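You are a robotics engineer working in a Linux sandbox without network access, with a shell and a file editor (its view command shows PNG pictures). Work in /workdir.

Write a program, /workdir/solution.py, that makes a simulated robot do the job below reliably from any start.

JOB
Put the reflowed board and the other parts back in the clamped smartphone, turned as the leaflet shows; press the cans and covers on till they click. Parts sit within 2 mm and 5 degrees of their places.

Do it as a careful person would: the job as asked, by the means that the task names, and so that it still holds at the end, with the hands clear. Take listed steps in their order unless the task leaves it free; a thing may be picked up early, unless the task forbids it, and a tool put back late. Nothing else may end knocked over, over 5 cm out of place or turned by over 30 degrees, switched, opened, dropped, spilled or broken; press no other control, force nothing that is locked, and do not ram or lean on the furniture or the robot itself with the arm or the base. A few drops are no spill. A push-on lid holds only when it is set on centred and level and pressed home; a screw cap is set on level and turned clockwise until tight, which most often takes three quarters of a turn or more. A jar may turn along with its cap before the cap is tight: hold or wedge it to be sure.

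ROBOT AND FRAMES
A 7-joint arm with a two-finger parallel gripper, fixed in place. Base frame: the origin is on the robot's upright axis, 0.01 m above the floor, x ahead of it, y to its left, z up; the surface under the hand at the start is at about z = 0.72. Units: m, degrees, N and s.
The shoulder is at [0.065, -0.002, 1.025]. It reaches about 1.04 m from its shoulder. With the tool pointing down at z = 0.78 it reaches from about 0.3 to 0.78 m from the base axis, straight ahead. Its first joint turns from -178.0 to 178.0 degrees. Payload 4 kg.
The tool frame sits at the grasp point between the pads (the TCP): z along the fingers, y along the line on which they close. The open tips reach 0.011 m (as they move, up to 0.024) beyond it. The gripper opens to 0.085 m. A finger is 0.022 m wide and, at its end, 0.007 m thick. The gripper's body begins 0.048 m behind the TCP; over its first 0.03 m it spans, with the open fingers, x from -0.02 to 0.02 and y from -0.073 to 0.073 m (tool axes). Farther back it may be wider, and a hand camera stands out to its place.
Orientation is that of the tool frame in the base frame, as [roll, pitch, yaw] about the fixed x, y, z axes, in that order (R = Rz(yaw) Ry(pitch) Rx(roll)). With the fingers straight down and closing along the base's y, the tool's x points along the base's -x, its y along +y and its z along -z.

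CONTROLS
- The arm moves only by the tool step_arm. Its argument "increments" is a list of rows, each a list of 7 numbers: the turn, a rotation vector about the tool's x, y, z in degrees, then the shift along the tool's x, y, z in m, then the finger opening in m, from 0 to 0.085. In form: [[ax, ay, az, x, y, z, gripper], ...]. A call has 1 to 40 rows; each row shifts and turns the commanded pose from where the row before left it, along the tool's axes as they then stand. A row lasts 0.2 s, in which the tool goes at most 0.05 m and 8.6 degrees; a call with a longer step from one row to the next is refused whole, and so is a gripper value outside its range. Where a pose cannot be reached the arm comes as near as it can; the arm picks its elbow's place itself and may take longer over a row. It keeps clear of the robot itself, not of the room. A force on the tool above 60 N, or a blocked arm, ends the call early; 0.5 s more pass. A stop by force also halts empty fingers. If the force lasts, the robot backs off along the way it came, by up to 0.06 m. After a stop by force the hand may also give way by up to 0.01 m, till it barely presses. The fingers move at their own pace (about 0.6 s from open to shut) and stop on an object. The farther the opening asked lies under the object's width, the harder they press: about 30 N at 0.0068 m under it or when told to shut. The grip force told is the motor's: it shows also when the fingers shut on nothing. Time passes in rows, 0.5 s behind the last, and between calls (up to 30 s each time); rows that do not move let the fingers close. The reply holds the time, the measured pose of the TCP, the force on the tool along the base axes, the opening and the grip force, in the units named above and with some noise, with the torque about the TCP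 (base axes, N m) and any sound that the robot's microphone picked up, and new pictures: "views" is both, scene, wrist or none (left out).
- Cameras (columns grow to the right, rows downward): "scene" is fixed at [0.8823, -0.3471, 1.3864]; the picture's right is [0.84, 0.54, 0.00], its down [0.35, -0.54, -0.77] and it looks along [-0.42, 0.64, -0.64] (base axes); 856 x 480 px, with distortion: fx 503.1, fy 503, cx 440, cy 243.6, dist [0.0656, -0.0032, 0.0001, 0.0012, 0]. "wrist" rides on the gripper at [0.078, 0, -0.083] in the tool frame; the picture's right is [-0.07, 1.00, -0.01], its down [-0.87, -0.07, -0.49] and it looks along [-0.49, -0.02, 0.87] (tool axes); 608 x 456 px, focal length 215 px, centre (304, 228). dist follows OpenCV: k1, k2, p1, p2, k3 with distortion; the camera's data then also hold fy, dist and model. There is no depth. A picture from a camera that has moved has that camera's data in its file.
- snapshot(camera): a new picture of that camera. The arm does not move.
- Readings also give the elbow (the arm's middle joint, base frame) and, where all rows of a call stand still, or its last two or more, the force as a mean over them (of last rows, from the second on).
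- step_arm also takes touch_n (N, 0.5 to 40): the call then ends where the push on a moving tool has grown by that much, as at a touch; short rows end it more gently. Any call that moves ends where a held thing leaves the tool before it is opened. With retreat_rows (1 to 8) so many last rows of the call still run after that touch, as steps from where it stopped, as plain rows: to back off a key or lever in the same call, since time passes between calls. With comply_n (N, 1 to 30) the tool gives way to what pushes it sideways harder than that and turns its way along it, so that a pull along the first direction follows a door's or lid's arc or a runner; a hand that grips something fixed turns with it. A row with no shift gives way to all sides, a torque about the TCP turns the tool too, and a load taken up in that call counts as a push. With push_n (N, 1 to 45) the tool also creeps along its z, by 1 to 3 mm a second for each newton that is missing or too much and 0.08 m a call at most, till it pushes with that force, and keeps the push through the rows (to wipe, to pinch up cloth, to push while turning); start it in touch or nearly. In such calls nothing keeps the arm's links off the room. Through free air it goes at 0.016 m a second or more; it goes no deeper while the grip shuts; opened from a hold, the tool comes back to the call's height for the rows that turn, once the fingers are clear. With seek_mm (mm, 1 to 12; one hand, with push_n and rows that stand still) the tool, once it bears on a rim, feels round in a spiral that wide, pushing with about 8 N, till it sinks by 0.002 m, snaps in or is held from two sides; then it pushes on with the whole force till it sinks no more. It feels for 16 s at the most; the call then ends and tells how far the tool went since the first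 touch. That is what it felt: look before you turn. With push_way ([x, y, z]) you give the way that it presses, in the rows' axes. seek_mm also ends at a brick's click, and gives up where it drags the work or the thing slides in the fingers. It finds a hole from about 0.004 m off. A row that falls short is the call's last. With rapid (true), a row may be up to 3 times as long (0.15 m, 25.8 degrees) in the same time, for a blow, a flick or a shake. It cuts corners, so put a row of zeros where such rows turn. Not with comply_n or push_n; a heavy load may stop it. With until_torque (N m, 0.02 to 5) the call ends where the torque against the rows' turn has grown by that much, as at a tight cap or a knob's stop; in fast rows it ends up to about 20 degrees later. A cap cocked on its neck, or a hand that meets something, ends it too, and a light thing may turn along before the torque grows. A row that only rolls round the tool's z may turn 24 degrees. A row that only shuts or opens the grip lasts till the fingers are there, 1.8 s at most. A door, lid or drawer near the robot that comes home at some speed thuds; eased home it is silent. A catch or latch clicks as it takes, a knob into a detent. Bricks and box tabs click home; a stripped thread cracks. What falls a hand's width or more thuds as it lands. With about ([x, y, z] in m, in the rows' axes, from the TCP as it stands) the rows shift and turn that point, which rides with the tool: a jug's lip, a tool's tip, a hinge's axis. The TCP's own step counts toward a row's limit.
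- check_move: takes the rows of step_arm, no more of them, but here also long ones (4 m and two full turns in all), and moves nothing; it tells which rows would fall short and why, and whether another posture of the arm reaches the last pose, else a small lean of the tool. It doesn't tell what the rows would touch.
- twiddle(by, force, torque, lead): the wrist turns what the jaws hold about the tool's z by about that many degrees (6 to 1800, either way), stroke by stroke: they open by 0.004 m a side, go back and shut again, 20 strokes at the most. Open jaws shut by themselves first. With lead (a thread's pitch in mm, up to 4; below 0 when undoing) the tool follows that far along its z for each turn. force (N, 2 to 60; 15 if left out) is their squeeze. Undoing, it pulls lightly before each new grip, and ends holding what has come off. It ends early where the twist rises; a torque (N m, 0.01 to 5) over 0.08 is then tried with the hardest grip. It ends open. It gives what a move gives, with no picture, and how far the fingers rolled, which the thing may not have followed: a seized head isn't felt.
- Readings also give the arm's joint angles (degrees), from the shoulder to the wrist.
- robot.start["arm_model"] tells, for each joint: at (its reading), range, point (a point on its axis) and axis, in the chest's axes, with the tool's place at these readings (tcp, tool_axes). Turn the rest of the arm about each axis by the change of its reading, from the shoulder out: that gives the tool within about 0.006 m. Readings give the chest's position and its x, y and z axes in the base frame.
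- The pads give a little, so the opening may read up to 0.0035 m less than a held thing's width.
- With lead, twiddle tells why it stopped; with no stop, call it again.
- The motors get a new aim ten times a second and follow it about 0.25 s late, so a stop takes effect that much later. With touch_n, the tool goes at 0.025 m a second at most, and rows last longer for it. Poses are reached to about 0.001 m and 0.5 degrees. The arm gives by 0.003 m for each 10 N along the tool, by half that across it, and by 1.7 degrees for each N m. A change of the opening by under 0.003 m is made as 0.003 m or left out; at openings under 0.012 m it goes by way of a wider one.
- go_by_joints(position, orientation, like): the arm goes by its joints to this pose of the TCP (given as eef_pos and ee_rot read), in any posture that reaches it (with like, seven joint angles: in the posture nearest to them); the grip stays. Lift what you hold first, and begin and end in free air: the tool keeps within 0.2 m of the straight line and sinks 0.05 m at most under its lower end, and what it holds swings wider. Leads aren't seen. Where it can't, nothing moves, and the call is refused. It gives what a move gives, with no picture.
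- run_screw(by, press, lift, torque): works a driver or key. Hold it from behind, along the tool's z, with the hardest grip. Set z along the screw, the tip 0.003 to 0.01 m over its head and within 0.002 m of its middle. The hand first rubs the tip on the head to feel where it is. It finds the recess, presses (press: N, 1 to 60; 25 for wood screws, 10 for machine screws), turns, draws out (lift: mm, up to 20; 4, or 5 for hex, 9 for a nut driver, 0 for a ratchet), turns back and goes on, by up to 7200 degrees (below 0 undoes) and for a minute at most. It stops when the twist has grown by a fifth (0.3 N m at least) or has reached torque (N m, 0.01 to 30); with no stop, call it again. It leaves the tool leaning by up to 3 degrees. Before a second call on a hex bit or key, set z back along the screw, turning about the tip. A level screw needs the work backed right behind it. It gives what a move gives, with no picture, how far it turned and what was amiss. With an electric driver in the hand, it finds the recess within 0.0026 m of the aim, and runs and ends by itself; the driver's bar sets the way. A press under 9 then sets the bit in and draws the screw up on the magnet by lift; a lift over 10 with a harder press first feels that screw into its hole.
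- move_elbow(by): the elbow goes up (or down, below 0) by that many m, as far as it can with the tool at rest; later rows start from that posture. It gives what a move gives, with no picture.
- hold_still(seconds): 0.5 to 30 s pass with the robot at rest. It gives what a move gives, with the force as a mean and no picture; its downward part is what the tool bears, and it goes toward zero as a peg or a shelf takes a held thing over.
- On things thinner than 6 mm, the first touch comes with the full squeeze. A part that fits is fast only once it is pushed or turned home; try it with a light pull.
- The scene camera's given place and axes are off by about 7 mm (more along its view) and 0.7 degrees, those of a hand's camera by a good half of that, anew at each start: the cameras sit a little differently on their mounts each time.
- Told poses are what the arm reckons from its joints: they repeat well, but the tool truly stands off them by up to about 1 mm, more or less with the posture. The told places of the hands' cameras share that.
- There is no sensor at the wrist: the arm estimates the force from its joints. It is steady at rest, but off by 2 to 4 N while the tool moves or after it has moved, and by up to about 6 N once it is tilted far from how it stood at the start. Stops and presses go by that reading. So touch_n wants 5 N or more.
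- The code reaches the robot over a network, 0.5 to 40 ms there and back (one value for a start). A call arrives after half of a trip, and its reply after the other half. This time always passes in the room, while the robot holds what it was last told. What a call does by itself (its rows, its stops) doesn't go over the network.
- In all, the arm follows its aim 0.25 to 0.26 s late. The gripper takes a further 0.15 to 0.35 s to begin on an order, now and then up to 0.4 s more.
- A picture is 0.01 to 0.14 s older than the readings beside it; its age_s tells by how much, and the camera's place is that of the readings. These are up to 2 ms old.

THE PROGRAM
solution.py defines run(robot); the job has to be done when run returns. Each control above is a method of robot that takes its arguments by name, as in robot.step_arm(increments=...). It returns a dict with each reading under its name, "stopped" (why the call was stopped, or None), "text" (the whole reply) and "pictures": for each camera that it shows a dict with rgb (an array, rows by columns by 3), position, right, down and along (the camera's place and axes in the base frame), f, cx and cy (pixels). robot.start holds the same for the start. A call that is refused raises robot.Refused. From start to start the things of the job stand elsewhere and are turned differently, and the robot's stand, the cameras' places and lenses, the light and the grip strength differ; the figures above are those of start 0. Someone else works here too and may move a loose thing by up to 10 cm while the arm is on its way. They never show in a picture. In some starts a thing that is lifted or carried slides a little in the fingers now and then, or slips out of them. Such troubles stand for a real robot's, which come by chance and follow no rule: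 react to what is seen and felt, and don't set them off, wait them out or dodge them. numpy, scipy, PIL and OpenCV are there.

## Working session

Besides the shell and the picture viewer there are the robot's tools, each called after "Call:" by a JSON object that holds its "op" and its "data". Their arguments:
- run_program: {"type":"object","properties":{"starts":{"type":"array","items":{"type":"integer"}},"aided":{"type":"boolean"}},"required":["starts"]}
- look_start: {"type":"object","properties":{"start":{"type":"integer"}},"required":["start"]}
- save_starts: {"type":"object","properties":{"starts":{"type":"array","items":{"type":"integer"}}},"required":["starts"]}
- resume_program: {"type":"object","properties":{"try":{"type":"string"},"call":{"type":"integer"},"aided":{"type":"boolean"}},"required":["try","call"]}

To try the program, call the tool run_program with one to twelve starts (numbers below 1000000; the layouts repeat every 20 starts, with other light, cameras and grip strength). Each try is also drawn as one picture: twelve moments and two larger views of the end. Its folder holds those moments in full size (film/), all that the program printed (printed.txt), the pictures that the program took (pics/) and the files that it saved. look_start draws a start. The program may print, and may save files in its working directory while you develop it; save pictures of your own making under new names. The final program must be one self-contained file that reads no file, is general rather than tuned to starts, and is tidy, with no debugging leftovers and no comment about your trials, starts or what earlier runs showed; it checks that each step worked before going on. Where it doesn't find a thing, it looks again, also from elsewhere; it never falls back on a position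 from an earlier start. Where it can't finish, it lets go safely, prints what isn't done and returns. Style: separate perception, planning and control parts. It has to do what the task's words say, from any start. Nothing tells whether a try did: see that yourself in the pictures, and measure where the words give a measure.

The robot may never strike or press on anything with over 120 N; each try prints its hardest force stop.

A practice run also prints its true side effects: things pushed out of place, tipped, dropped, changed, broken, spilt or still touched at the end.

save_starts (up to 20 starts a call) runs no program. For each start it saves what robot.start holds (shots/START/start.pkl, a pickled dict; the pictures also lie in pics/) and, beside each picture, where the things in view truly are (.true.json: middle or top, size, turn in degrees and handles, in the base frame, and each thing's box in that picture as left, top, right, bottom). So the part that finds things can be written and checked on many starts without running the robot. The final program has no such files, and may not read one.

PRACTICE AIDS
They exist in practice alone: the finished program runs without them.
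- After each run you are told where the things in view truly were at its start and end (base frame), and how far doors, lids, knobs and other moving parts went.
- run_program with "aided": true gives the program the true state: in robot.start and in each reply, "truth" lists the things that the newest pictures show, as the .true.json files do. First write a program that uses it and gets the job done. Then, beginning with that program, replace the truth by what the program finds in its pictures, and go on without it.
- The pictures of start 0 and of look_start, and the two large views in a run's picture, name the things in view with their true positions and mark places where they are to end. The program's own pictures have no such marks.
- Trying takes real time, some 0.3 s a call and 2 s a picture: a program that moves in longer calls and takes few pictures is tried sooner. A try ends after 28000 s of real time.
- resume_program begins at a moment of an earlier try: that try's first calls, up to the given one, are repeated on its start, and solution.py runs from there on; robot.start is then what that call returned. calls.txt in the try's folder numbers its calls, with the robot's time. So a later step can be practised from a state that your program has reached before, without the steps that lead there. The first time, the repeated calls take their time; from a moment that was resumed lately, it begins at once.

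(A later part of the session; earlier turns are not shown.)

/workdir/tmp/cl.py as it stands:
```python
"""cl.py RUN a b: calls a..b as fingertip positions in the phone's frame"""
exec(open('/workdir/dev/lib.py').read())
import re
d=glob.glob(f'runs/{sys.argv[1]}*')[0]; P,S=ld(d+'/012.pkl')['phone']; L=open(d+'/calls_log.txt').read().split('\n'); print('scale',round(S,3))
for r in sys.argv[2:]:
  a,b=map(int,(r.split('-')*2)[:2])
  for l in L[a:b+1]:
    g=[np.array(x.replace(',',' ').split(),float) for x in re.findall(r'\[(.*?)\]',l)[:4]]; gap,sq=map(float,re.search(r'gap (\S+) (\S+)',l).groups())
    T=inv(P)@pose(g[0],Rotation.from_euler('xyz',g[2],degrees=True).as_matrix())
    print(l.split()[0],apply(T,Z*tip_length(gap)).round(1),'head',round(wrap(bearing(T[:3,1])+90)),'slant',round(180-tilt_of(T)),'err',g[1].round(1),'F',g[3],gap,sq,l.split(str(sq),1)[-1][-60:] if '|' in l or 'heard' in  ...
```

```bash
cd /workdir && cat src/40_arm.py
```

```text
# =============================================================================================
# Control: the arm
# =============================================================================================

class Trouble(Exception):
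    """A step did not work out."""


class Hopeless(Trouble):
    """A step did not work out, and another try would do no better."""


class Kinematics:
    """The arm's joints, for the posture with the elbow straight up."""

    def __init__(self, start):
        model = start["arm_model"]
        chest = pose(1000 * np.array(start["chest position"]), np.array(start["chest axes"]).T)
        self.zero = np.array(model["at"])
        self.low, self.high = np.array(model["range"]).T
        self.points = apply(chest, 1000 * np.array(model["point"]))
        self.axes = unit(np.array(model["axis"]) @ chest[:3, :3].T)
        tool_axes = Rotation.from_matrix(np.array(model["tool_axes"]).T).as_matrix()
        self.tool = chest @ pose(1000 * np.array(model["tcp"]), tool_axes)
        self.shoulder = np.append(self.points[0, :2], self.points[1, 2])
        self.upper_arm = norm(self.points[3] - self.points[1])
        self.forearm = norm(self.points[5] - self.points[3])
        self.hand = norm(self.tool[:3, 3] - self.points[5])

    def forward(self, joints):
        """The tool's pose and its Jacobian."""
        T, points, axes = np.eye(4), [], []
        for point, axis, angle in zip(self.points, self.axes, joints - self.zero):
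            points.append(apply(T, point))
            axes.append(T[:3, :3] @ axis)
            R = rot(axis * angle)
            T = T @ pose(point - R @ point, R)
        T = T @ self.tool
        return T, np.vstack([np.radians(np.cross(axes, T[:3, 3] - np.array(points))).T, np.array(axes).T])

    def outward(self, position):
        return bearing(position[:2] - self.shoulder[:2])

    def twist(self, T):
        """How far the camera's side of the hand is turned from outward."""
        return wrap(bearing(T[:3, 1]) + 90 - self.outward(T[:3, 3]))

    def slack(self, T):
        """How much farther the wrist could still go from the shoulder."""
        return self.upper_arm + self.forearm - norm(apply(T, -self.hand * Z) - self.shoulder)

    def strain(self, T):
        """How awkward a pose is: with the hand twisted far, or the wrist drawn close to the body."""
        return (self.twist(T) / 200) ** 2 + max(0.0, 400 - norm((apply(T, -self.hand * Z) - self.shoulder)[:2])) / 50

    def solve(self, T):
        """Joint angles for a tool pose, or None if it is out of reach. The elbow tips aside only if it has to."""
        if self.slack(T) < 3:
            return None
        wrist = apply(T, -self.hand * Z) - self.shoulder
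        a, b, c = self.upper_arm, self.forearm, norm(wrist)
        bend = np.degrees(np.arccos(np.clip((c * c - a * a - b * b) / (2 * a * b), -1, 1)))
        lift = np.degrees(np.arccos(wrist[2] / c) - np.arccos(np.clip((a * a + c * c - b * b) / (2 * a * c), -1, 1)))
        out, twist = bearing(wrist), self.twist(T)
        local = rot(-Y * (lift + bend)) @ rot(-Z * out) @ T[:3, 2]
        joints = np.array([out, lift, 0, bend, -bearing(local), np.degrees(np.arccos(np.clip(local[2], -1, 1))), twist])
        free = [0, 1, 3, 4, 5, 6]
        for joints[2] in (0, 25, -25, 45, -45):
            for _ in range(20):
                reached, jacobian = self.forward(joints)
                error = np.append(T[:3, 3] - reached[:3, 3], rotvec(T @ inv(reached)))
                if norm(error) < 0.01:
                    break
                step = np.linalg.lstsq(jacobian[:, free], error, rcond=None)[0]
                joints[free] = wrap(joints[free] + step * min(1.0, 20 / np.abs(step).max()))
            mirrored = wrap(joints * (1, 1, 1, 1, 1, -1, 1) + (0, 0, 0, 0, 180, 0, 180))   # the wrist bent the other way
            for choice in sorted((joints, mirrored), key=lambda angles: norm(angles[4:] - (0, 60, twist))):
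                if norm(error) < 0.01 and np.all((choice > self.low + 4) & (choice < self.high - 4)):
                    if max(abs(choice[4]), abs(choice[6] - twist)) < 125:
                        return choice
        return None

    def reaches(self, *poses):
        """Whether the arm gets to all the poses with neither its elbow nor its wrist quite straight."""
        return all(self.slack(T) > 5 and (joints := self.solve(T)) is not None and abs(joints[5]) > 12 for T in poses)

    def leaned(self, T, slack=5.0):
        """The pose, leaned outward as far as it takes to reach it."""
        axis = rot(Z * self.outward(T[:3, 3])) @ -Y
        for angle in range(40):
            leaned = pose(T[:3, 3], rot(angle * axis) @ T[:3, :3])
            if self.slack(leaned) > slack:
                break
        return leaned


class Arm:
    """Moves the tool and keeps track of the pose that it is commanded to."""

    def __init__(self, robot):
        self.robot = robot
        self.kinematics = Kinematics(robot.start)
        self.clicks = 0       # how many catches were heard to take, less those heard to come open
        self.lost_at = None   # the tool's pose when a thing last left the fingers
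        self._read(robot.start)
        self.opening = min(85.0, self.gap)
        self.aim = self.tool

    def _read(self, reply):
        self.reply = reply
        self.tool = pose(1000 * np.array(reply["eef_pos"]),
                         Rotation.from_euler("xyz", reply["ee_rot"], degrees=True).as_matrix())
        self.joints = np.array(reply["joint angles"])
        self.force = np.array(reply["force"])
        self.gap = 1000 * reply["finger_gap"]
        self.squeeze = reply["grasp_force"]
        self.stopped = reply["stopped"]
        heard = " ".join(line for line in reply["text"].splitlines() if line.startswith("heard"))
        self.clicks += ("snap" in heard or "click" in heard) - ("pop" in heard)
        hook(self)  #DBG

    def _call(self, control, **arguments):
        """One call of the robot. Only a stop because a thing has left the fingers is no trouble."""
        try:
            self._read(control(**arguments))
        except self.robot.Refused as refusal:
            self.aim = self.tool
            raise Trouble(f"the robot refused a move ({refusal})") from refusal
        if self.stopped:
            self.aim = self.tool
            if "left the tool" not in self.reply["text"]:
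                raise Trouble(f"the arm was stopped ({self.stopped})")
            self.lost_at = self.tool

    def _follow(self, waypoints, **options):
        """One call through the waypoints, in the robot's own resolution so that the aim stays known."""
        rows = []
        for waypoint in waypoints:
            step = inv(self.aim) @ waypoint
            angles, offset = np.round(rotvec(step), 2), np.round(step[:3, 3], 1)
            self.aim = self.aim @ pose(offset, rot(angles))
            rows.append([float(v) for v in (*angles, *(offset / 1000), round(self.opening, 1) / 1000)])
        self._call(self.robot.step_arm, increments=rows, **options)

    def line(self, target, pace=20.0):
        """Move straight; pace is the length of a row."""
        for _ in range(3):
            step = inv(self.aim) @ target
            count = int(np.clip(np.ceil(max(norm(step[:3, 3]) / pace, norm(rotvec(step)) / 5) - 0.1), 1, 40))
            self._follow([between(self.aim, target, (i + 1) / count) for i in range(count)])
            if not self.stopped:
                return

    def swing(self, target, splits=2):
        """Move by the joints through free air, in legs short enough for the tool to keep its height."""
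        joints = self.kinematics.solve(target)
        if joints is None:
            raise Trouble("a pose is out of reach")
        middle = self.kinematics.forward((self.joints + joints) / 2)[0]
        sag = (self.tool[2, 3] + target[2, 3]) / 2 - middle[2, 3]
        if splits and 4 < sag < 150 and self.kinematics.solve(shift(z=sag) @ middle) is not None:
            self.swing(shift(z=sag) @ middle, splits - 1)
            return self.swing(target, splits - 1)
        for _ in range(3):
            self._call(self.robot.go_by_joints, position=(target[:3, 3] / 1000).tolist(), like=joints.tolist(),
                       orientation=Rotation.from_matrix(target[:3, :3]).as_euler("xyz", degrees=True).tolist())
            if not self.stopped and norm(target[:3, 3] - self.tool[:3, 3]) < 2:
                self.aim = target
                return
        self.aim = self.tool
        raise Trouble("the arm did not get to a pose")

    def slant(self, target):
        """Change the hand's slant on the spot: by the joints, or else in a straight move."""
        try:
            self.swing(target)
        except Trouble:
            self.line(target)
            self.swing(target)

    def travel(self, target):
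        """Go to a pose, from and to any slant. The hand is upright on the way, so that what it holds swings little."""
        here, there = (self.kinematics.leaned(hand_down(T[:3, 3], bearing(T[:3, 1]) + 90)) for T in (self.aim, target))
        if tilt_of(self.aim) < 160:
            self.slant(here)
        if tilt_of(target) < 160:
            self.swing(there)
            self.slant(target)
        else:
            self.swing(target)

    def grip(self, opening):
        before, self.opening = self.opening, float(np.clip(opening, 0, 85))
        if self.opening != before:
            self.line(self.aim)

    def ease_shut(self, opening):
        """Close in the smallest steps that the fingers make, so that they jolt nothing."""
        for gap in np.arange(opening, self.opening - 3, 3.1)[::-1]:
            self.grip(gap)

    def holds(self, width):
        return -1.8 < self.gap - width < 2.5 and self.squeeze > 4

    def rest(self, lift=0.0):
        """Stay where the tool is, or just above, without pressing on anything."""
        self.line(pose(self.tool[:3, 3] + lift * Z, self.aim[:3, :3]))

    def lag(self, way):
        """How far the tool is held back from its aim."""
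        return float((self.aim[:3, 3] - self.tool[:3, 3]) @ way)

    def creep(self, target, pace=1.5):
        """Go to the target in short steps; stop early, and return True, if the tool touches something."""
        origin, way = self.aim, target[:3, 3] - self.aim[:3, 3]
        count = max(1, round(norm(way) / pace))
        for i in range(count):
            self.line(between(origin, target, (i + 1) / count))
            if self.lag(unit(way)) > 1.7:
                return True
        return False

    def push(self, way, force, reach=45.0, pace=2.5):
        """Push ever harder until something clicks or the force is reached; return whether it clicked."""
        clicks, idle = self.clicks, self.force
        for _ in range(int(reach / pace)):
            self.line(pose(pace * way) @ self.aim)
            if self.clicks > clicks or (idle - self.force) @ way > force:
                break
        return self.clicks > clicks

    def photograph(self, camera):
        """Wait until the arm is at rest and take a picture."""
        self._follow([self.aim], views=camera)
        return self.reply["pictures"][camera]
```

```bash
cd /workdir && ls runs | tail -5; python tmp/cl.py 033_start62 712-726 2>&1 | cut -c1-220; sed -n 178,198p runs/033_start62*/log.txt | cut -c1-220
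```

```text
031_start9
032_start69
033_start62
033_start68
033_start69
scale 1.031
712 [-23.3  60.9  28. ] head 90 slant 0 err [ 0.   0.2 -0.1] F [-3.5  2.5  0.4] 85.3 0.0 
713 [-23.    0.4  27.9] head 90 slant 0 err [-46.6 -38.4  -0.1] F [-1.9  4.2 -0.2] 85.3 0.0 
714 [-23.1   0.6  27.9] head 90 slant 0 err [-0.  -0.1 -0.1] F [-1.6  4.2 -0.2] 85.3 0.1 
715 [-22.9  60.   27.8] head 180 slant 0 err [46.  37.4 -0.3] F [-1.2  2.2 -1. ] 85.3 0.1 
716 [-22.7  59.9  15. ] head 180 slant 0 err [-0.2 -0.5 -0.1] F [-1.   2.1 -0.9] 0.0 25.0 
717 [-22.8  60.2   8.7] head 180 slant 0 err [-0.1 -0.3 -0.1] F [-0.2  3.  -0.3] 0.0 24.6 
718 [-22.5  60.1   7.5] head 180 slant 0 err [ 0.1 -0.6  0.2] F [-1.1  3.  -0.5] 0.0 25.5 
719 [-22.7  60.2   6.3] head 180 slant 0 err [-0.  -0.4  0.5] F [-0.1  3.4 -0.8] 0.0 25.1 
720 [-22.5  61.1   5.2] head 180 slant 0 err [0.8 0.  0.9] F [-1.7  2.9 -1. ] 0.0 0.0 
721 [-23.   61.1   4.9] head 180 slant 0 err [-0.3  0.4 -0.1] F [-1.9  2.5 -1.2] 1.9 0.0 
722 [-24.4  61.2  10.9] head 180 slant 0 err [-0.8  1.1  0. ] F [-1.7  1.9 -2.4] 1.9 0.0 
723 [-23.9  61.5  14.9] head 180 slant 0 err [-0.2  0.9 -0.2] F [-1.8  2.5 -1.7] 1.9 0.1 
724 [-23.9  61.4  27.9] head 180 slant 0 err [-0.3  0.8 -0.4] F [-1.8  2.5 -1.7] 85.3 0.1 
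725 [-26.3  46.7  23.5] head 76 slant 0 err [-13.2  -6.7  -4.8] F [-1.5  2.  -0.9] 85.3 0.1 
726 [-26.3  46.7  23.4] head 76 slant 0 err [0.6 0.1 0.3] F [-1.4  2.  -0.8] 85.3 0.1 
677/92 felt -0.293
679/92 ===== main camera 68.903
681/93 recognise main camera [0.8 0.92 137 0.9 0.89 0.78] [0.5 -0.3 -0.4 -0.3 0.6 0]
681/93 grasp [0 7 23.12] 90 lean 0 depth 6.462 cost 4.839
685/95 measure 0.902 275 [0.2 -0.2 0.1 -0.3 0.2 0] level -16.022
695/95 gripped [0.18 -0.02 -0.01 -0.2 0.2 -0.16] -0.197 19.2
699/96 held 0.703 91 [-0.13 -0.25 -0.01] [-0.14 0.52 0.09]
699/96   phone 0.886 185 [-0.14 0.19 0 0 0 -0.03]
706/96 release [0.19 -0.04 -0.16] 20.1
707/96 opened 3.3 0.1 [-1.3 0.4 1.7]
714/98   phone 0.782 1555 [0.12 -0.28 -0 -0 0 -0]
714/98 inspect 0.908 249 0.855 [0.23 0.2 0.16 -0.59 0.24 -0.07] true [-0.2 0.6 -0.6 -0.4 0]
720/98   ! stopped in row 1: the force on the tool passed its limit at 60 N (the readings are from after the stop); the commanded pose is now the measured one
720/98 TROUBLE the arm was stopped (stopped in row 1: the force on the tool passed its limit at 60 N (the readings are from after the stop); the commanded pose is now the measured one)
721/98 opened 1.9 0 [-1.9 2.5 -1.2]
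724/98 ===== main camera 70.134
728/100 search [0.78 0.83 248 0.89 0.34 0.86] [0.5 -0.2 0 0.4 1.3 0]
732/102   phone 0.789 1458 [-0.21 0.28 0 -0 -0 -0.07]
732/102 inspect 0.836 250 0.908 [-0.34 0.17 -0.54 2.2 0.96 -0.24] true [-0.8 -0.2 -0.6 -0.4 0]
740/102 felt -0.213
742/102 ===== selfie camera 73.474
```

```bash
cd /workdir && ls runs/033_start62 | grep -v pkl | head; cat runs/033_start62/printed.txt | head -20; sed -n 718,724p runs/033_start62/calls.txt | cut -c1-400; grep -l "passed its limit" runs/*/log.txt; grep -h "passed its limit" runs/*/log.txt | cut -c1-120 | head -20
```

```text
calls.txt
calls_log.txt
film
film.png
log.txt
pics
printed.txt
solution.py
718 1016.4 s step_arm
719 1017.1 s step_arm
720 1018.2 s step_arm
721 1019.4 s step_arm
722 1020.4 s step_arm
723 1021.1 s step_arm
724 1022.6 s step_arm
runs/033_start62/log.txt
720/98   ! stopped in row 1: the force on the tool passed its limit at 60 N (the readings are from after the stop); the 
720/98 TROUBLE the arm was stopped (stopped in row 1: the force on the tool passed its limit at 60 N (the readings are f
```

```bash
cd /workdir && cat src/50_survey.py
```

```text
# =============================================================================================
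# Planning: where to look
# =============================================================================================

WORK_AREA = (450.0, 0.0, 760.0), 650.0   # middle and half width of where the arm could reach a phone
FREE_SPACE = (-485, -900), (485, 225)    # in the phone's frame: over the bench and short of the leaflet
HAND_OUTLINE = (100, 25, -90), (100, -25, -90), (0, 75, -60), (0, -75, -60), (-50, 0, -150), (0, 0, -450)
TRAVEL_HEIGHT = 15.0                     # of the fingertips over the phone


def intrusion(phone, tool):
    """How far, and which way, the hand sticks out of the free space."""
    points = apply(inv(phone.pose) @ tool, HAND_OUTLINE)[:, :2]
    beyond = points - np.clip(points, *FREE_SPACE)
    return phone.pose[:3, :2] @ (beyond.max(0, initial=0) + beyond.min(0, initial=0))


def raised(phone, tool, gap=0.0, height=TRAVEL_HEIGHT):
    """The tool's pose moved up or down until the fingertips are that high over the phone."""
    return shift(z=phone.pose[2, 3] + height + tip_length(gap) - tool[2, 3]) @ tool


def stand_under(part, body, mats):
    """A hull of the stand that a part hides. A stand is a little smaller than its part, and square with its mat."""
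    mat = min(mats, key=lambda mat: norm(mat.foot - body.foot), default=body)
    return Body([box((0, 0), 0.8 * np.array(part.size[:2]) + 4, (MAT - STAND, part.hollow), "unknown")],
                levelled(body.pose) @ turn(z=wrap(yaw_of(mat.pose) - yaw_of(body.pose), 90)), body.scale)


class Lookout:
    """Takes the hand's camera round to find the phone and the parts."""

    def __init__(self, arm):
        self.arm = arm
        self.mount, self.gain = np.eye(4), None
        self.phone = None   # grows by the parts that are fitted
        self.places = {}    # the body of each loose part, where it was last seen
        self.first_views = []  # of the phone and the bench, before anything was touched
        self.mats = []
        self.stands = {}    # the stand on which each part was first seen
        self.handled = set()  # the parts that the fingers have been at

    def look(self):
        picture = self.arm.photograph("wrist")
        if self.gain is None:
            self.gain = white_balance(picture)
        keep(self)  #DBG
        return View(picture, self.mount, [fingers(self.arm.tool, self.arm.gap)], self.gain)

    def look_from(self, tool):
        """Look from this pose, or from as near to it as the room and the arm's reach allow."""
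        if self.phone:
            tool = pose(-intrusion(self.phone, tool)) @ tool
        self.arm.swing(self.arm.kinematics.leaned(tool))
        return self.look()

    def look_down(self, point, height, swivel=0.0, ahead=35.0):
        """Look from above with the fingertips that high over a point, and the point that far toward the camera."""
        heading = self.arm.kinematics.outward(point) + swivel
        return self.look_from(hand_down(point + Z * (height + tip_length(0)), heading) @ shift(x=-ahead))

    def look_near(self, point, height=10.0, ahead=35.0):
        """Look down on a place of the bench, with the fingers out of the way."""
        self.arm.grip(85)
        return self.look_down(np.append(point[:2], self.phone.pose[2, 3]), height, 0, ahead)

    def spot_phone(self, pattern):
        """Roughly where the phone is: by the fixed camera, or else by the hand's from several places."""
        picture = self.arm.robot.start["pictures"]["scene"]
        for azimuth in (0, 35, -35, 70, -70, None):
            found = sight(View(picture, gain=white_balance(picture)), pattern, *WORK_AREA, (0.95, 1.05), 1)[0]
            if found.score > 0.17:
                return found.pose
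            if azimuth is not None:
                self.look_down(rot(Z * azimuth) @ (550, 0, WORK_AREA[0][2]), 200)
                picture = self.arm.reply["pictures"]["wrist"]
        raise Trouble("the phone is nowhere to be seen")

    def measure_phone(self):
        """Find the phone's pose and size, and with them how the camera truly sits on the hand."""
        pattern = Pattern(chassis() + clamps(), 1)
        phone, views, bodies = Body(chassis(), self.spot_phone(pattern)), [], []
        for height, swivel, ahead in ((140, 0, 35), (90, 70, 75), (30, 140, 20), (20, 80, 0), (25, 0, 60), (20, -80, 80),
                                      (25, -140, 30), (100, -90, -10)):
            view = self.look_down(phone.pose[:3, 3], height, swivel, ahead)
            fits = []
            for scale in (phone.scale,) if len(views) > 2 else phone.scale * np.arange(0.88, 1.13, 0.04):
                T = sight(view, pattern, phone.pose[:3, 3], 45, [scale], 1)[0].pose
                fits.append(align([view], Body(phone.prisms, T, scale), (1.5, 1.5, 3, 0.5, 0.5, 1.5)))
            fit = align([view], max(fits, key=lambda fit: fit.support).body, (2, 2, 4, 1, 1, 1), search=False)
            log('phone view', swivel, fit.support, fit.count, fit.body.scale)  #DBG
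            if fit.support > 0.5:
                views.append(view)
                bodies.append(fit.body)
                phone, self.mount = calibrate(views, bodies)
        if len(views) < 5:
            raise Trouble("the phone could not be measured")

        spot = phone.to_base((8.5, 34, -POCKET_DEPTH))
        T = hand_down(spot + Z * tip_length(14), yaw_of(phone.pose) + 90)
        self.arm.grip(14)
        self.arm.swing(shift(z=40) @ T)
        self.arm.line(shift(z=15) @ T)
        if not self.arm.creep(shift(z=-15) @ T):
            raise Trouble("the phone could not be felt")
        error = Z * (self.arm.tool[2, 3] - T[2, 3])
        log('touch', error[2], self.arm.force, self.arm.gap)  #DBG
        self.arm.line(shift(z=40) @ T)
        self.mount = pose(error @ views[0].told[:3, :3]) @ self.mount
        self.phone, self.first_views = phone.moved(pose(error) @ phone.pose), views
        for view in views:
            view.pose = view.told @ self.mount
        PHONE[:] = [self.phone]; log('phone', self.phone.pose, self.phone.scale, 'mount', self.mount, 'gain', self.gain)  #DBG

    def look_round(self):
        """Look over the bench on both sides of the phone."""
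        stations = (-150, 50), (-280, 50), (-280, -120), (-150, -120), (180, -130), (330, -140), (340, 20), (180, 40)
        return [self.look_near(apply(self.phone.pose, (x, y, 0)), 65, 25) for x, y in stations]

    def survey(self):
        """Note where the mats and the parts seem to be."""
        views = self.look_round()
        self.first_views += views
        self.mats, self.places = find_mats(views, self.phone), identify(views, self.phone)
        self.stands = {part: stand_under(part, body, self.mats) for part, body in self.places.items() if part.kind != "back"}
        log('survey misses', [p.name for p in PARTS if p not in self.places])  #DBG

    def follow_mats(self):
        """See whether a mat has been moved, and move along what is known to be on it."""
        mats = find_mats(self.look_round(), self.phone)
        for index, old in enumerate(self.mats):
            mat = min(mats, key=lambda mat: norm(mat.foot - old.foot), default=old)
            move = pose(mat.foot, rot(Z * wrap(yaw_of(mat.pose) - yaw_of(old.pose), 90))) @ pose(-old.foot)
            if 4 < norm(mat.foot - old.foot) < 200:
                self.mats[index] = mat
                for bodies in self.places, self.stands:
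                    bodies.update({part: body.moved(move @ body.pose) for part, body in bodies.items()
                                   if np.isfinite(from_above([old], body.foot[None])[0][0])})
            log('mat', mat.foot - old.foot)  #DBG

    def on_stand(self, part, body=None):
        """Whether the part lies on its own stand, which it overhangs."""
        body = body or self.places[part]
        return (tilt_of(body.pose) < 10 and abs(body.foot[2] - part.height_on(STAND, self.phone)) < 3
                and norm(body.foot - self.stands.get(part, body).foot) < 10)

    def free_stand(self, part):
        """The largest stand on which no other part lies."""
        return max((stand for other, stand in self.stands.items() if other is part or other not in self.places),
                   key=lambda stand: np.ptp(stand.prisms[0].outline, axis=0).min(), default=None)

    @property
    def ground(self):
        """The phone, its fixture, the bench and the mats."""
        bench = box((0, 0), (1000, 600), (BENCH - 20, BENCH), "unknown")
        return [self.phone, replace(self.phone, prisms=fixture()), replace(self.phone, prisms=[bench]), *self.mats]

    def other_parts(self, part):
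        return [body for other, body in self.places.items() if other is not part]

    def obstacles(self, part):
        """What is known to stand round a part."""
        stands = [stand for other, stand in self.stands.items() if other is not part or not self.on_stand(part)]
        return self.ground + stands + self.other_parts(part)

    def rested(self, part, body):
        """The body set level and onto its support, of which pictures tell little; or None if nothing is there to bear it."""
        if norm(rotvec(levelled(body.pose) @ inv(body.pose))) < (1.4 if body.upright else 2.2) * part.blur:
            body = body.moved(levelled(body.pose))
        points = np.array([body.points[body.points[:, 2].argmin()], body.foot])
        supports = self.ground, *([other] for other in (*self.stands.values(), *self.other_parts(part)))
        gap = min(np.concatenate([from_above(support, points)[0] for support in supports]) - points[0, 2], key=abs)
        if part.kind == "back" or self.on_stand(part, body):
            return body
        return body.moved(shift(z=gap) @ body.pose) if abs(gap) < 4 else None

    def recognise(self, part, guess):
        """Look closely at a guessed place; return the part's fit if it is there."""
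        view = self.look_near(guess.foot, max(8, part.pattern.radius - 45), min(70, 90 - 0.7 * part.pattern.radius))
        fit = best_fit(part, sight(view, part.pattern, guess.foot, 15, [guess.scale], 2), guess.scale)
        log('recognise', part.name, fit and fit.info, fit and off_truth(part, fit.body))  #DBG
        return fit

    def credible(self, part, fit):
        """Whether a fit rests on something, and is not merely to what has been there all along."""
        body = fit.body
        if self.rested(part, body) is None:
            return False
        on_any_stand = abs(body.foot[2] - part.height_on(STAND, self.phone)) < 3
        if part.kind == "back" or on_any_stand or norm(part.off_seat(body, self.phone)[:2, 3]) < 4:
            return True
        for view in sorted(self.first_views, key=lambda view: norm(view.eye - body.foot))[:3]:
            earlier = align([view], body, (0.5, 0.5, 0.5, 0.3, 0.3, 1), search=False)
            log('   earlier', fit.quality, fit.support, earlier.support, earlier.count, resemblance(view, earlier.body)[0], off_truth(part, body))  #DBG
            if earlier.count > 20 and earlier.support > 0.65 * fit.support and resemblance(view, earlier.body)[0] > 0.25:
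                return False
        return True

    def search(self, part, station, patterns):
        """Look at a place from two sides; return the part's fit if it seems to lie on anything near there."""
        height = max(10, 1.5 * (part.pattern.radius - 25))
        views = [self.look_near(station, height, ahead) for ahead in (15, 70)]
        sightings = scan(views[1], part, patterns, self.phone, (BENCH, MAT, STAND, 1), self.other_parts(part))
        for sighting in sightings:
            foot = Body(part.prisms[:1], sighting.pose, self.phone.scale).foot
            buried = any(norm((foot - stand.foot)[:2]) < 4 and foot[2] < stand.foot[2] - 4 for stand in self.stands.values())
            sighting.score *= (not buried) / (1 + (norm((foot - station)[:2]) / (80 + height)) ** 2)
        fit = best_fit(part, sightings, self.phone.scale, views[:1], self.ground[:2], functools.partial(self.credible, part))
        log('search', fit and fit.info, fit and off_truth(part, fit.body))  #DBG
        return fit

    def find(self, part, undisturbed):
        """Look for a part where it was last known to be, and then ever farther from there until a fit convinces."""
        origin = self.places.get(part, self.phone).foot
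        best = undisturbed and part in self.places and self.recognise(part, self.places[part])
        grid = [apply(self.phone.pose, (x, y, 0)) for x in range(-385, 386, 110) for y in (-160, -50, 60)]
        for count, station in enumerate([origin] + sorted(grid, key=lambda point: norm(point - origin))):
            if best and best.quality > (0.3 if norm((best.body.foot - origin)[:2]) < 15 else 0.6 - 0.01 * count):
                break
            if count == 2:
                self.follow_mats()
            patterns = part.patterns if norm(station - origin) < 150 else [part.pattern]
            fit = self.search(part, station, patterns)
            if fit and norm((fit.body.foot - station)[:2]) > 25:
                fit = self.search(part, fit.body.foot, patterns)
            best = max(filter(None, (best, fit)), key=lambda fit: fit.quality, default=None)
        if not best:
            raise Hopeless("it is nowhere to be seen")
        self.places[part] = self.rested(part, best.body) or best.body
        return self.places[part]

    def measure(self, part, body, tool):
        """A loose part's pose from two looks, the second of them from this pose of the tool."""
        views = [self.look_from(tool @ shift(x=-60)), self.look_from(tool)]
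        tilt, yaw = 2.5 if part.kind == "back" or tilt_of(body.pose) > 5 else 0.3, part.blur / 2
        body = align(views[:1], body, (0.8, 0.8, 1, tilt, tilt, yaw)).body
        fit = align(views, body, (0.4, 0.4, 2, tilt, tilt, yaw / 2))
        log('measure', fit.support, fit.count, off_truth(part, fit.body), 'level', (fit.body.pose[2, 3] - self.phone.pose[2, 3]) / body.scale + part.hollow)  #DBG
        error = fit.body.pose[2, 3] - part.height_on(STAND, self.phone)
        if abs(error) < 2.5 and tilt < 1:   # a stand is level, and its height is better known than seen
            T = levelled(shift(z=-0.8 * error) @ fit.body.pose)
            fit = align(views[:1], body.moved(T), (0.5, 0.5, 0, 0, 0, yaw / 2), search=False)
        if fit.support < 0.42:
            raise Trouble("it is no longer where it was")
        self.places[part] = fit.body
        if self.on_stand(part) and part not in self.handled and part.kind != "back":
            self.stands[part] = stand_under(part, fit.body, self.mats)
        self.handled.add(part)
        return fit.body

    def measure_held(self, part, held):
        """Look at the part in the fingers and the phone below; return the part's pose in the tool's frame."""
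        view, tool = self.look(), self.arm.tool
        spread = np.abs(np.array([(0.3, 0.25, 2.0), (0.4, 0.6, 2.0 if part.kind == "tray" else 0.5)]) @ held[:3, :3]).ravel()
        fit = align([view], Body(part.prisms, tool @ held, self.phone.scale), spread, [self.phone])
        log('held', fit.support, fit.count, (inv(tool) @ fit.body.pose)[:3, 3] - held[:3, 3], rotvec(inv(tool) @ fit.body.pose @ inv(held)))  #DBG
        self.refit_phone([view], fit.body)
        return inv(tool) @ fit.body.pose if fit.support > 0.5 else held

    def refit_phone(self, views, other):
        """The arm's own errors differ with its posture, so the phone is measured anew beside each part."""
        fit = align(views, self.phone, (0.3, 0.3, 0, 0, 0, 0.1), [other], search=False)
        log('  phone', fit.support, fit.count, inv(self.phone.pose) @ fit.body.pose)  #DBG
        if fit.support > 0.5 and fit.count > 100:
            self.phone = fit.body

    def inspect(self, part):
        """Look at a part that lies on its seat; return its pose relative to the seat."""
        T = raised(self.phone, hand_down(part.seat_in(self.phone)[:3, 3], bearing(self.arm.aim[:3, 0])))
        views = [self.look_from(T), self.look_from(T @ shift(x=-60))]
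        body = self.places[part]
        self.refit_phone(views, body)
        angle = part.blur
        body = align(views[1:], body, (1.2, 1.2, 0.5, 0.3, 0.3, angle), [self.phone]).body
        fit = align(views, body, (0.3, 0.3, 1, angle / 2, angle / 2, angle / 3), [self.phone])
        colour = max(resemblance(view, fit.body, [self.phone])[0] for view in views)
        distinct = fit.support * fit.count > 25   # black on black shows little
        offset = part.off_seat(fit.body if distinct else body, self.phone)
        log('inspect', fit.support, fit.count, colour, offset, 'true', true_seat(part))  #DBG
        if colour < 0.25 or fit.support < 0.55 and (colour < 0.5 or fit.count > 60):
            raise Trouble("it is not to be seen on its seat")
        if distinct and part.patterns[1:] and not any(shows_mark(view, fit.body) for view in views):
            raise Trouble("it has turned over")
        self.places[part] = body.moved(part.seat_in(self.phone) @ offset)
        return offset

    def note_fitted(self, part):
        """From now on the part belongs to the phone."""
        local = inv(self.phone.pose) @ self.places.pop(part).pose
        local = pose((*local[:2, 3] / self.phone.scale, part.seat[2]), rot(Z * yaw_of(local)))
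        self.phone = replace(self.phone, prisms=self.phone.prisms + [prism.moved(local) for prism in part.prisms])
```

```bash
cd /workdir && cat src/15_parts.py src/28_identify.py
```

```text
# =============================================================================================
# Shapes: the phone, its parts and the fingers, at nominal size
#
# The phone's frame has y toward the camera end and z = 0 on top of the chassis. A part's frame
# lies in the middle of its foot, turned as the leaflet shows it in the phone.
# =============================================================================================

POCKET_DEPTH = 1.9
PLAY = 0.5
STAND, MAT, BENCH = -16.0, -23.5, -29.0       # heights of the stands on the mats, the mats and the bench
BENCH_TOP = (-480, -212), (480, 160)           # where loose things may lie
CAP_X, CAP_WIDTH, CAP_TOP = 13.9, 17.5, 2.1   # the card tray's outer cap
FINGER_WIDTH = 22.0


@dataclass(eq=False)
class Part:
    name: str
    kind: str          # "pocket", "can", "cover", "tray" or "back": how it is fitted
    seat: tuple        # its place in the phone's frame
    size: tuple        # length, width and height of the block that the fingers take
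    symmetry: int      # how many turns of it are alike
    prisms: list
    hollow: float = 0.0  # how far it sinks over a narrow stand
    knobs: tuple = ()    # foot and size of other blocks by which it can be lifted

    def pattern(self):
        return Pattern(self.prisms, self.symmetry)

    def patterns(self):
        """How it looks on each face on which it may land after a fall."""
        length, width, height = map(float, self.size)
        rolls = [(180, self.symmetry)] * (max(length, width) < 50) + [(90, 1)] * (height > 0.25 * min(length, width))
        lying = [(Body(self.prisms, turn(*angle * (X if length >= width else Y))), alike) for angle, alike in rolls]
        return [self.pattern] + [Pattern(self.prisms, alike, pose(-body.foot) @ body.pose) for body, alike in lying]

    def seat_in(self, phone):
        return phone.pose @ pose(phone.scale * np.array(self.seat))

    def height_on(self, level, phone):
        """The height of its foot when it lies on that level."""
        return phone.pose[2, 3] + phone.scale * (level - self.hollow * (level == STAND))

    @property
    def thin(self):
        """Whether it is too low for upright fingers to take it off a flat surface."""
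        return self.size[2] <= 3

    @property
    def blur(self):
        """By how many degrees a picture may mistake its turn or tilt."""
        return 60 / self.pattern.radius

    def off_seat(self, body, phone):
        """The body's pose relative to the part's seat."""
        return min(self.like_poses(inv(self.seat_in(phone)) @ body.pose), key=lambda T: abs(yaw_of(T)))

    def like_poses(self, T):
        return [T @ turn(z=360 * i / self.symmetry) for i in range(self.symmetry)]


def label(centre, size, height, paint):
    return box(centre, size, (height, height + 0.02), paint)


def spot(centre, diameter, height, paint):
    return disc(centre, diameter, (height, height + 0.02), paint)


def block(name, place, size, paint, symmetry, *details):
    return Part(name, "pocket", (*place, -POCKET_DEPTH), size, symmetry,
                [box((0, 0), size[:2], (0, size[2]), paint), *details])


def camera(name, place, width, height, paint):
    return block(name, place, (width, width, height), paint, 4,
                 disc((0, 0), 0.76 * width, (height, height + 0.75), "black"),
                 spot((0, 0), 0.4 * width, height + 0.75, "lens"))


def fence(centre, size):
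    return [box(centre, size, (2.2, 3.3), "silver"),
            box(centre, np.subtract(size, 2), (2.2, 3.3), "green", side="unknown", hollow=True)]


def can(name, place, fence_size):
    size = (*np.add(fence_size, 1.7), 1.8)
    holes = [spot(np.multiply(fence_size, corner) / 4, 0.8, 1.8, "black") for corner in itertools.product((-1, 1), (-1, 1))]
    return Part(name, "can", (*place, 0.4), size, 2, [box((0, 0), size[:2], (0, 1.8), "silver"), *holes], 1.3)


def cover(name, place, size, patch, paint):
    lips = [box((0, side * (size[1] - 1) / 2), (size[0], 1), (0, 2.2), "black") for side in (-1, 1)]
    return Part(name, "cover", (*place, 0.0), (*size, 3.0), 2,
                [box((0, 0), size, (2.2, 3), "black"), *lips, label((0, 0), patch, 3, paint)], 2.2)


def back_cover():
    prisms = [box((0, 0), (66, 140), (0, 6.5), "blue", radius=7), box((-22.5, 46.1), (15.7, 41), (6.5, 7.9), "black", radius=4)]
    for y, diameter in ((59, 11.2), (44.5, 9.1), (31.5, 7.4)):
        prisms += [spot((-22.5, y), diameter, 7.9, "white"), spot((-22.5, y), 0.64 * diameter, 7.92, "lens")]
    return Part("back cover", "back", (0, 0, -1.5), (66, 140, 6.5), 1, prisms)


PARTS = [  # by the leaflet's steps; within a step, in the order that leaves the fingers most room
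    Part("reflowed main board", "pocket", (8.5, 38.5, -POCKET_DEPTH), (42, 35, 2.2), 1,
         [box((0, 0), (42, 35), (1, 2.2), "green"), *fence((6.5, 1), (22, 24)), *fence((-13, 7), (11, 14)),
          box((-13, -11), (11.3, 4.1), (2.2, 2.9), "white", side="unknown")]),
    can("small shield can", (-4.5, 45.5), (11, 14)),
    can("large shield can", (15, 39.5), (22, 24)),
    camera("wide camera", (-22.5, 44.5), 10.5, 4.7, "yellow"),
    camera("macro camera", (-22.5, 31.5), 8.5, 4.3, "copper"),
    camera("main camera", (-22.5, 59), 13, 5.3, "silver"),
    camera("selfie camera", (0, 62.8), 7, 3.3, "black"),
    block("earpiece", (17, 62.8), (13, 6.5, 3.7), "silver", 2, label((0, 0), (9, 3), 3.7, "black")),
    Part("port board", "pocket", (-10, -57.5, -POCKET_DEPTH), (21, 16, 1.2), 1,
         [box((0, 0), (21, 16), (0, 1.2), "green", side="blue"), label((0, 0), (21, 16), 1.2, "blue"),
          box((0, -4.3), (8.7, 7), (1.2, 3.7), "silver")], knobs=(((0, -4.3, 1.2), (8.7, 7, 2.5)),)),
    block("audio jack", (-26, -58.5), (7, 14, 4.1), "black", 1, box((0, -5), (7.1, 4.1), (0.2, 4.2), "white")),
    Part("coin motor", "pocket", (7.2, -57.5, -POCKET_DEPTH), (9, 9, 3.6), 24,
         [disc((0, 0), 9, (0, 3.6), "silver"), spot((0, 0), 6.4, 3.6, "navy")]),
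    block("loudspeaker", (21.8, -57.5), (15.5, 16, 4.3), "black", 1, label((0, -3), (12.3, 8.2), 4.3, "silver")),
    block("phone battery", (0, -13.8), (56, 64, 4.5), "black", 1, label((0, 28.1), (56, 7.8), 4.5, "orange")),
    cover("lower cover", (-4.4, -57.5), (34, 19.5), (22.2, 5.2), "silver"),
    cover("board cover", (8.5, 38.5), (45, 38), (30, 22), "orange"),
    Part("card tray", "tray", (20.2, 36.1, -4.1), (26, 15, 1.3), 1,
         [box((0, 0), (26, 15), (0, 1.3), "silver"), box((CAP_X, 0), (1.8, CAP_WIDTH), (-0.5, CAP_TOP), "blue"),
          label((-0.5, 0), (7, 6), 1.3, "yellow")]),
    back_cover(),
]


def chassis():
    floor = 0.25 - POCKET_DEPTH
    prisms = [box((0, 0), (66, 140), (-7, -1.5), "unknown", radius=7), box((0, 0), (63, 137), (-3, 0), "black", radius=5)]
    for part in PARTS:
        if part.kind == "pocket":
            prisms.append(box(part.seat[:2], np.add(part.size[:2], PLAY), (floor, 0), "white", hollow=True))
    return [*prisms, label((-10, -13.8), (12, 64), floor, "orange")]


def clamps():
    return [prism for end in (-1, 1)
            for prism in (box((0, end * 79), (39, 17), (-20, -2), "red"), spot((0, end * 80.5), 8, -2, "white"))]


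def fixture():
    """The base plate, its two bolted tabs and the clamps."""
    return [box((0, 0), (100, 190), (BENCH, -21), "unknown"),
            *(box((side * 61, 0), (22, 24), (BENCH, -22), "unknown") for side in (-1, 1)), *clamps()]


def tip_length(gap):
    """How far the fingertips reach beyond the tool point."""
    return float(np.interp(gap, (0, 6, 18, 27, 36, 45, 54, 60, 66, 72, 78, 85),
                           (23.8, 24.3, 24.0, 23.6, 22.9, 21.6, 20.0, 18.7, 17.3, 15.5, 13.6, 10.8)))


def fingers(tool, gap):
    """A generous hull of the fingers, for telling what they hide."""
    tip, prisms = tip_length(gap), []
    for side in (-1, 1):
        prisms.append(box((0, side * (gap / 2 + 3.6)), (23.5, 8), (tip - 38, tip + 0.5), "hidden"))
        prisms.append(box((0, side * (gap / 2 + 7)), (20, 13), (tip - 38, tip - 3), "hidden"))
        prisms.append(box((0, side * (gap / 2 + 24)), (36, 50), (-60, tip - 33), "hidden"))
    return Body([*prisms, box((0, 0), (60, 150), (-80, -40), "hidden")], tool)


# =============================================================================================
# Perception: telling the parts apart
# =============================================================================================

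def resemblance(view, body, others=()):
    """How well the colours in a view suit the body's paints, from 0 to 1, and how much better than the others or a mat."""
    outline = view.project(body.points)
    step = (np.ptp(outline, axis=0).max() + 6) / 60
    pixels = outline.min(0) - 3 + step * np.dstack(np.meshgrid(range(60), range(60)))
    seen = view.sample(pixels)

    def compare(bodies):
        _, paints, owner = (a.reshape(60, 60) for a in cast(bodies, view.eye, view.rays(pixels.reshape(-1, 2))))
        expected = np.where(paints[..., None] <= HIDDEN, seen, COLOURS[paints])
        return paints * view.shows(pixels), owner, likeness(tones(seen), cv2.GaussianBlur(expected, (0, 0), 1.3 / step))

    paints, owner, match = compare([body, *others, *view.blockers])
    behind, _, match_behind = compare([*others, *view.blockers])
    mat = COLOURS[PAINT["teal"]] * seen.mean(2, keepdims=True) / COLOURS[PAINT["teal"]].mean()
    rival = np.maximum(match_behind * (behind > HIDDEN), likeness(tones(seen), mat) ** 2 * (paints != BLACK))
    rows = [(0.01, 0.0, 0.0)]
    for paint in set(paints[owner == 0]) - {UNKNOWN, PAINT["lens"]}:
        inner = cv2.erode(((paints == paint) & (owner == 0)).astype(np.uint8), np.ones((3, 3))) > 0
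        if inner.any():
            rows.append((inner.sum() ** 0.5, match[inner].mean(), rival[inner].mean()))
    weights, scores, rivals = np.array(rows).T
    return np.exp(np.average(np.log(scores + 0.01), weights=weights)), np.average(scores - rivals, weights=weights)


def shows_mark(view, body):
    """Whether a view shows the body's last detail, such as a lens or a vent hole, against what lies round it."""
    mark = body.prisms[-1]
    middle = np.append(mark.outline.mean(0), mark.high)
    spokes = np.insert((mark.outline + np.roll(mark.outline, 1, 0)) / 2, 2, mark.high, 1) - middle
    pixels = view.project(body.to_base([middle + 0.3 * spokes, middle + spokes + unit(spokes)]))
    paints = body.cast(view.eye, view.rays(pixels[1]))[1]
    around = (paints != UNKNOWN) & (paints != mark.paint)
    if not around.any():
        return False
    inside, outside = view.sample(pixels)
    expected = norm(COLOURS[mark.paint] - COLOURS[paints[around]].mean(0)) * min(1, np.ptp(spokes) / 4)
    return norm(inside.mean(0) - outside[around].mean(0)) > 0.42 * expected


def corners(part, body, margin=0.0):
    """The corners of the part's foot."""
    return body.to_base(np.insert(box((0, 0), np.add(part.size[:2], 2 * margin), (0, 0), "unknown").outline, 2, 0, 1))


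def right_way_round(view, tray):
    """The tray turned so that its cap, a thin blue line in a picture, is at the bluer end."""
    cap = np.dstack(np.meshgrid((CAP_X, CAP_X + 0.5), np.linspace(-8, 8, 12), CAP_TOP - 0.5))
    return max((tray, tray.moved(tray.pose @ turn(z=180))),
               key=lambda body: view.sample(view.project(body.to_base(cap))).mean((0, 1)) @ (0.5, -1.5, 1))


def judge(part, body, score, views, others):
    """Fit a part to the views, and rate how well its edges and colours suit them."""
    spread = np.array((0.8, 0.8, 0.7, 1, 1, 1 + 45 / part.pattern.radius)) * ((1, 1, 2, 4, 4, 1) if views[1:] else 1)
    fit = align(views, body, (2, 2, 3, 3, 3, 2) if part.kind == "back" else spread, others)
    if part.kind == "tray" and fit.body.upright:
        fit.body = right_way_round(views[0], fit.body)
    colour, novelty = resemblance(views[0], fit.body, others)
    if fit.support > 0.45 and colour > 0.25 and novelty > 0.15:
        fit.quality = fit.support * fit.count / (fit.count + 10) * (colour * score) ** 0.3
    if views[1:] and fit.body.upright:
        fit.quality *= 1.2 if not part.patterns[1:] or all(shows_mark(view, fit.body) for view in views) else 0.7
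    fit.info = np.array((score, fit.support, fit.count, colour, novelty, fit.quality))  #DBG
    return fit


def best_fit(part, sightings, scale, more_views=(), others=(), credible=bool):
    """The best fit to any of the sightings, or None if none is plausible."""
    fits = []
    for sighting in sorted((s for s in sightings if s.score > 0.1), key=lambda s: -s.score)[:10 + 14 * len(more_views)]:
        views = [sighting.view, *more_views]
        fits.append(judge(part, Body(part.prisms, sighting.pose, scale), sighting.score, views, others))
        flipped = Body(part.prisms, fits[-1].body.pose @ shift(z=scale * part.size[2]) @ turn(x=180), scale)
        if flipped.upright and shows_mark(sighting.view, flipped):   # some parts look much the same from below
            fits[-1].quality *= 0.8
            fits.append(judge(part, flipped, sighting.score, views, others))
    TRIED.extend((fit.quality, fit) for fit in fits)  #DBG
    for fit in sorted(fits, key=lambda fit: -fit.quality):
        if fit.quality < 0.25 or credible(fit):
            break
        fit.quality *= 0.6
    return max((fit for fit in fits if fit.quality > 0.25), key=lambda fit: fit.quality, default=None)


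def scan(view, part, patterns, phone, levels, taken):
    """Sightings of a part under the camera, on any of the levels and clear of the taken bodies."""
    sightings = []
    for pattern, level in itertools.product(patterns, levels):
        centre = np.append(apply(view.pose, 70 * Z)[:2], part.height_on(level, phone))
        hidden = [replace(phone, prisms=[prism]) for prism in phone.prisms[:level < 0]]
        sightings += sight(view, pattern, centre, 0.7 * (view.eye[2] - centre[2]), [phone.scale], 4, [*taken, *hidden])
    places = [apply(inv(phone.pose), sighting.pose[:3, 3])[:2] for sighting in sightings]
    return [sighting for sighting, place in zip(sightings, places) if np.all(place == np.clip(place, *BENCH_TOP))]


def find_mats(views, phone, step=2.0):
    """The bodies of the teal mats."""
    grid = np.dstack(np.meshgrid(*(np.arange(*ends, step) for ends in zip(*BENCH_TOP)), MAT))
    votes = np.zeros(grid.shape[:2])
    for view in views:
        pixels = view.project(phone.to_base(grid)).astype(np.float32)
        colours, steepness = view.sample(pixels), unit(view.eye - phone.to_base(grid))[..., 2]
        teal = colours[..., 0] + 5 < 0.62 * colours[..., 1:].min(2)
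        votes += (teal - 0.6) * cv2.remap(view.clear, pixels / 4, None, cv2.INTER_NEAREST) * steepness ** 4
    patches = cv2.findContours(cv2.medianBlur((votes > 0).astype(np.uint8), 5), cv2.RETR_EXTERNAL, cv2.CHAIN_APPROX_SIMPLE)[0]
    rectangles = [cv2.minAreaRect(patch) for patch in patches if cv2.contourArea(patch) * step ** 2 > 5000]
    return [Body([box((0, 0), step * np.add(size, 0.5), (BENCH, MAT), "unknown")],
                 phone.pose @ shift(*phone.scale * (BENCH_TOP[0] + step * np.array(middle))) @ turn(z=angle), phone.scale)
            for middle, size, angle in rectangles]


def identify(views, phone):
    """The bodies of the parts that the views show on their stands.

    Larger parts come first, so that their details are not taken for smaller ones.
    """
    found, taken = {}, [replace(phone, prisms=fixture())]
    for part in sorted(PARTS, key=lambda part: -part.size[0] * part.size[1]):
        level = (MAT + BENCH) / 2 if part.kind == "back" else STAND
        fit = best_fit(part, [s for view in views for s in scan(view, part, [part.pattern], phone, [level], taken)], phone.scale)
        if fit:
            found[part] = fit.body
            fit.body.info = fit.info  #DBG
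            taken.append(fit.body)
    return found
```

```bash
cd /workdir && python dev/st.py 033_start68 "main camera" 2>&1 | cut -c1-200 | head -70; cat dev/dbg.py | head -80
```

```text
68 MAIN CAMERA #85 @-88,116,-28 t180 q0.8 see173 pinch55>26(t99,d5.9) tch2.2|#87 @-156,105,-16 t90 q0.7 see88 pinch0>68(t22,d12.6) tch-0.8|#89 @-158,108,-16 t180 q0.9 see179 pinch68>15(t97,d5.9) tch-0
import pickle, time
np.set_printoptions(suppress=True, precision=2, linewidth=220)
TRUTH = {}
TRIED = collections.deque(maxlen=50)
CALLS = [-1]
NP = [0]
_calls = open('calls_log.txt', 'a'); _log = open('log.txt', 'a')
def d6(T): return np.r_[T[:3,3],rotvec(T)].round(2)
def fmt(a):
    if isinstance(a,np.ndarray): return '['+' '.join(f'{v:.2f}'.rstrip('0').rstrip('.') for v in (d6(a) if a.shape==(4,4) else a.ravel()))+']'
    return f'{a:.3g}' if isinstance(a,(float,np.floating)) and abs(a)<1 else f'{a:.3f}'.rstrip('0') if isinstance(a,(float,np.floating)) else str(a)
def log(*a): print(f'{CALLS[0]}/{NP[0]}',*map(fmt,a),file=_log,flush=True)
def hook(arm):
    o = arm.reply; CALLS[0] += 1
    for t in o.get('truth') or []: TRUTH[t['name']] = t
    known = ('time', 'eef_pos', 'ee_rot', 'force', 'wrist_torque', 'finger_gap', 'grasp_force', 'joint', 'elbow', 'chest', 'mean force', 'stops so far')
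    extra = [l for l in o['text'].split('\n') if not l.startswith(known)]
    print(CALLS[0], o['time'], fmt(arm.tool[:3, 3]), 'err', fmt(arm.tool[:3, 3] - getattr(arm, 'aim', arm.tool)[:3, 3]), o['ee_rot'], 'F', o['force'], 'gap', round(arm.gap, 1), o['grasp_force'], ' | '.join(extra), file=_calls, flush=True)
    if any(extra): log('  !',*extra)
def keep(lookout):
    NP[0]+=1; o=dict(lookout.arm.reply); p=dict(o['pictures']['wrist']); p['rgb']=cv2.imencode('.png',p['rgb'])[1]; o['pictures']={'wrist':p}
    o.update(mount=lookout.mount,gain=lookout.gain,phone=lookout.phone and (lookout.phone.pose,lookout.phone.scale))
    pickle.dump(o,open(f'{NP[0]:03d}.pkl','wb'))


def true_pose(name):
    t=TRUTH.get(name)
    return t and (np.append(1000*np.array(t['centre'][:2]),1000*t['foot_top_z'][0]),t['yaw'],t.get('tilt'))
def off_truth(part,body):
    t=true_pose(part.name)
    return t and np.r_[body.pose[:3,3]-t[0],wrap(yaw_of(body.pose)-t[1],360/part.symmetry),tilt_of(body.pose),t[2]].round(1)
PHONE=[]
def true_seat(part):
    t=true_pose(part.name); S=part.seat_in(PHONE[0])
    return t and np.r_[apply(inv(S),t[0]),wrap(t[1]-yaw_of(S),360/part.symmetry),t[2]].round(1)


def fault(job, part, grasp, target): pass
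def misplace(job, part, T): return T
```

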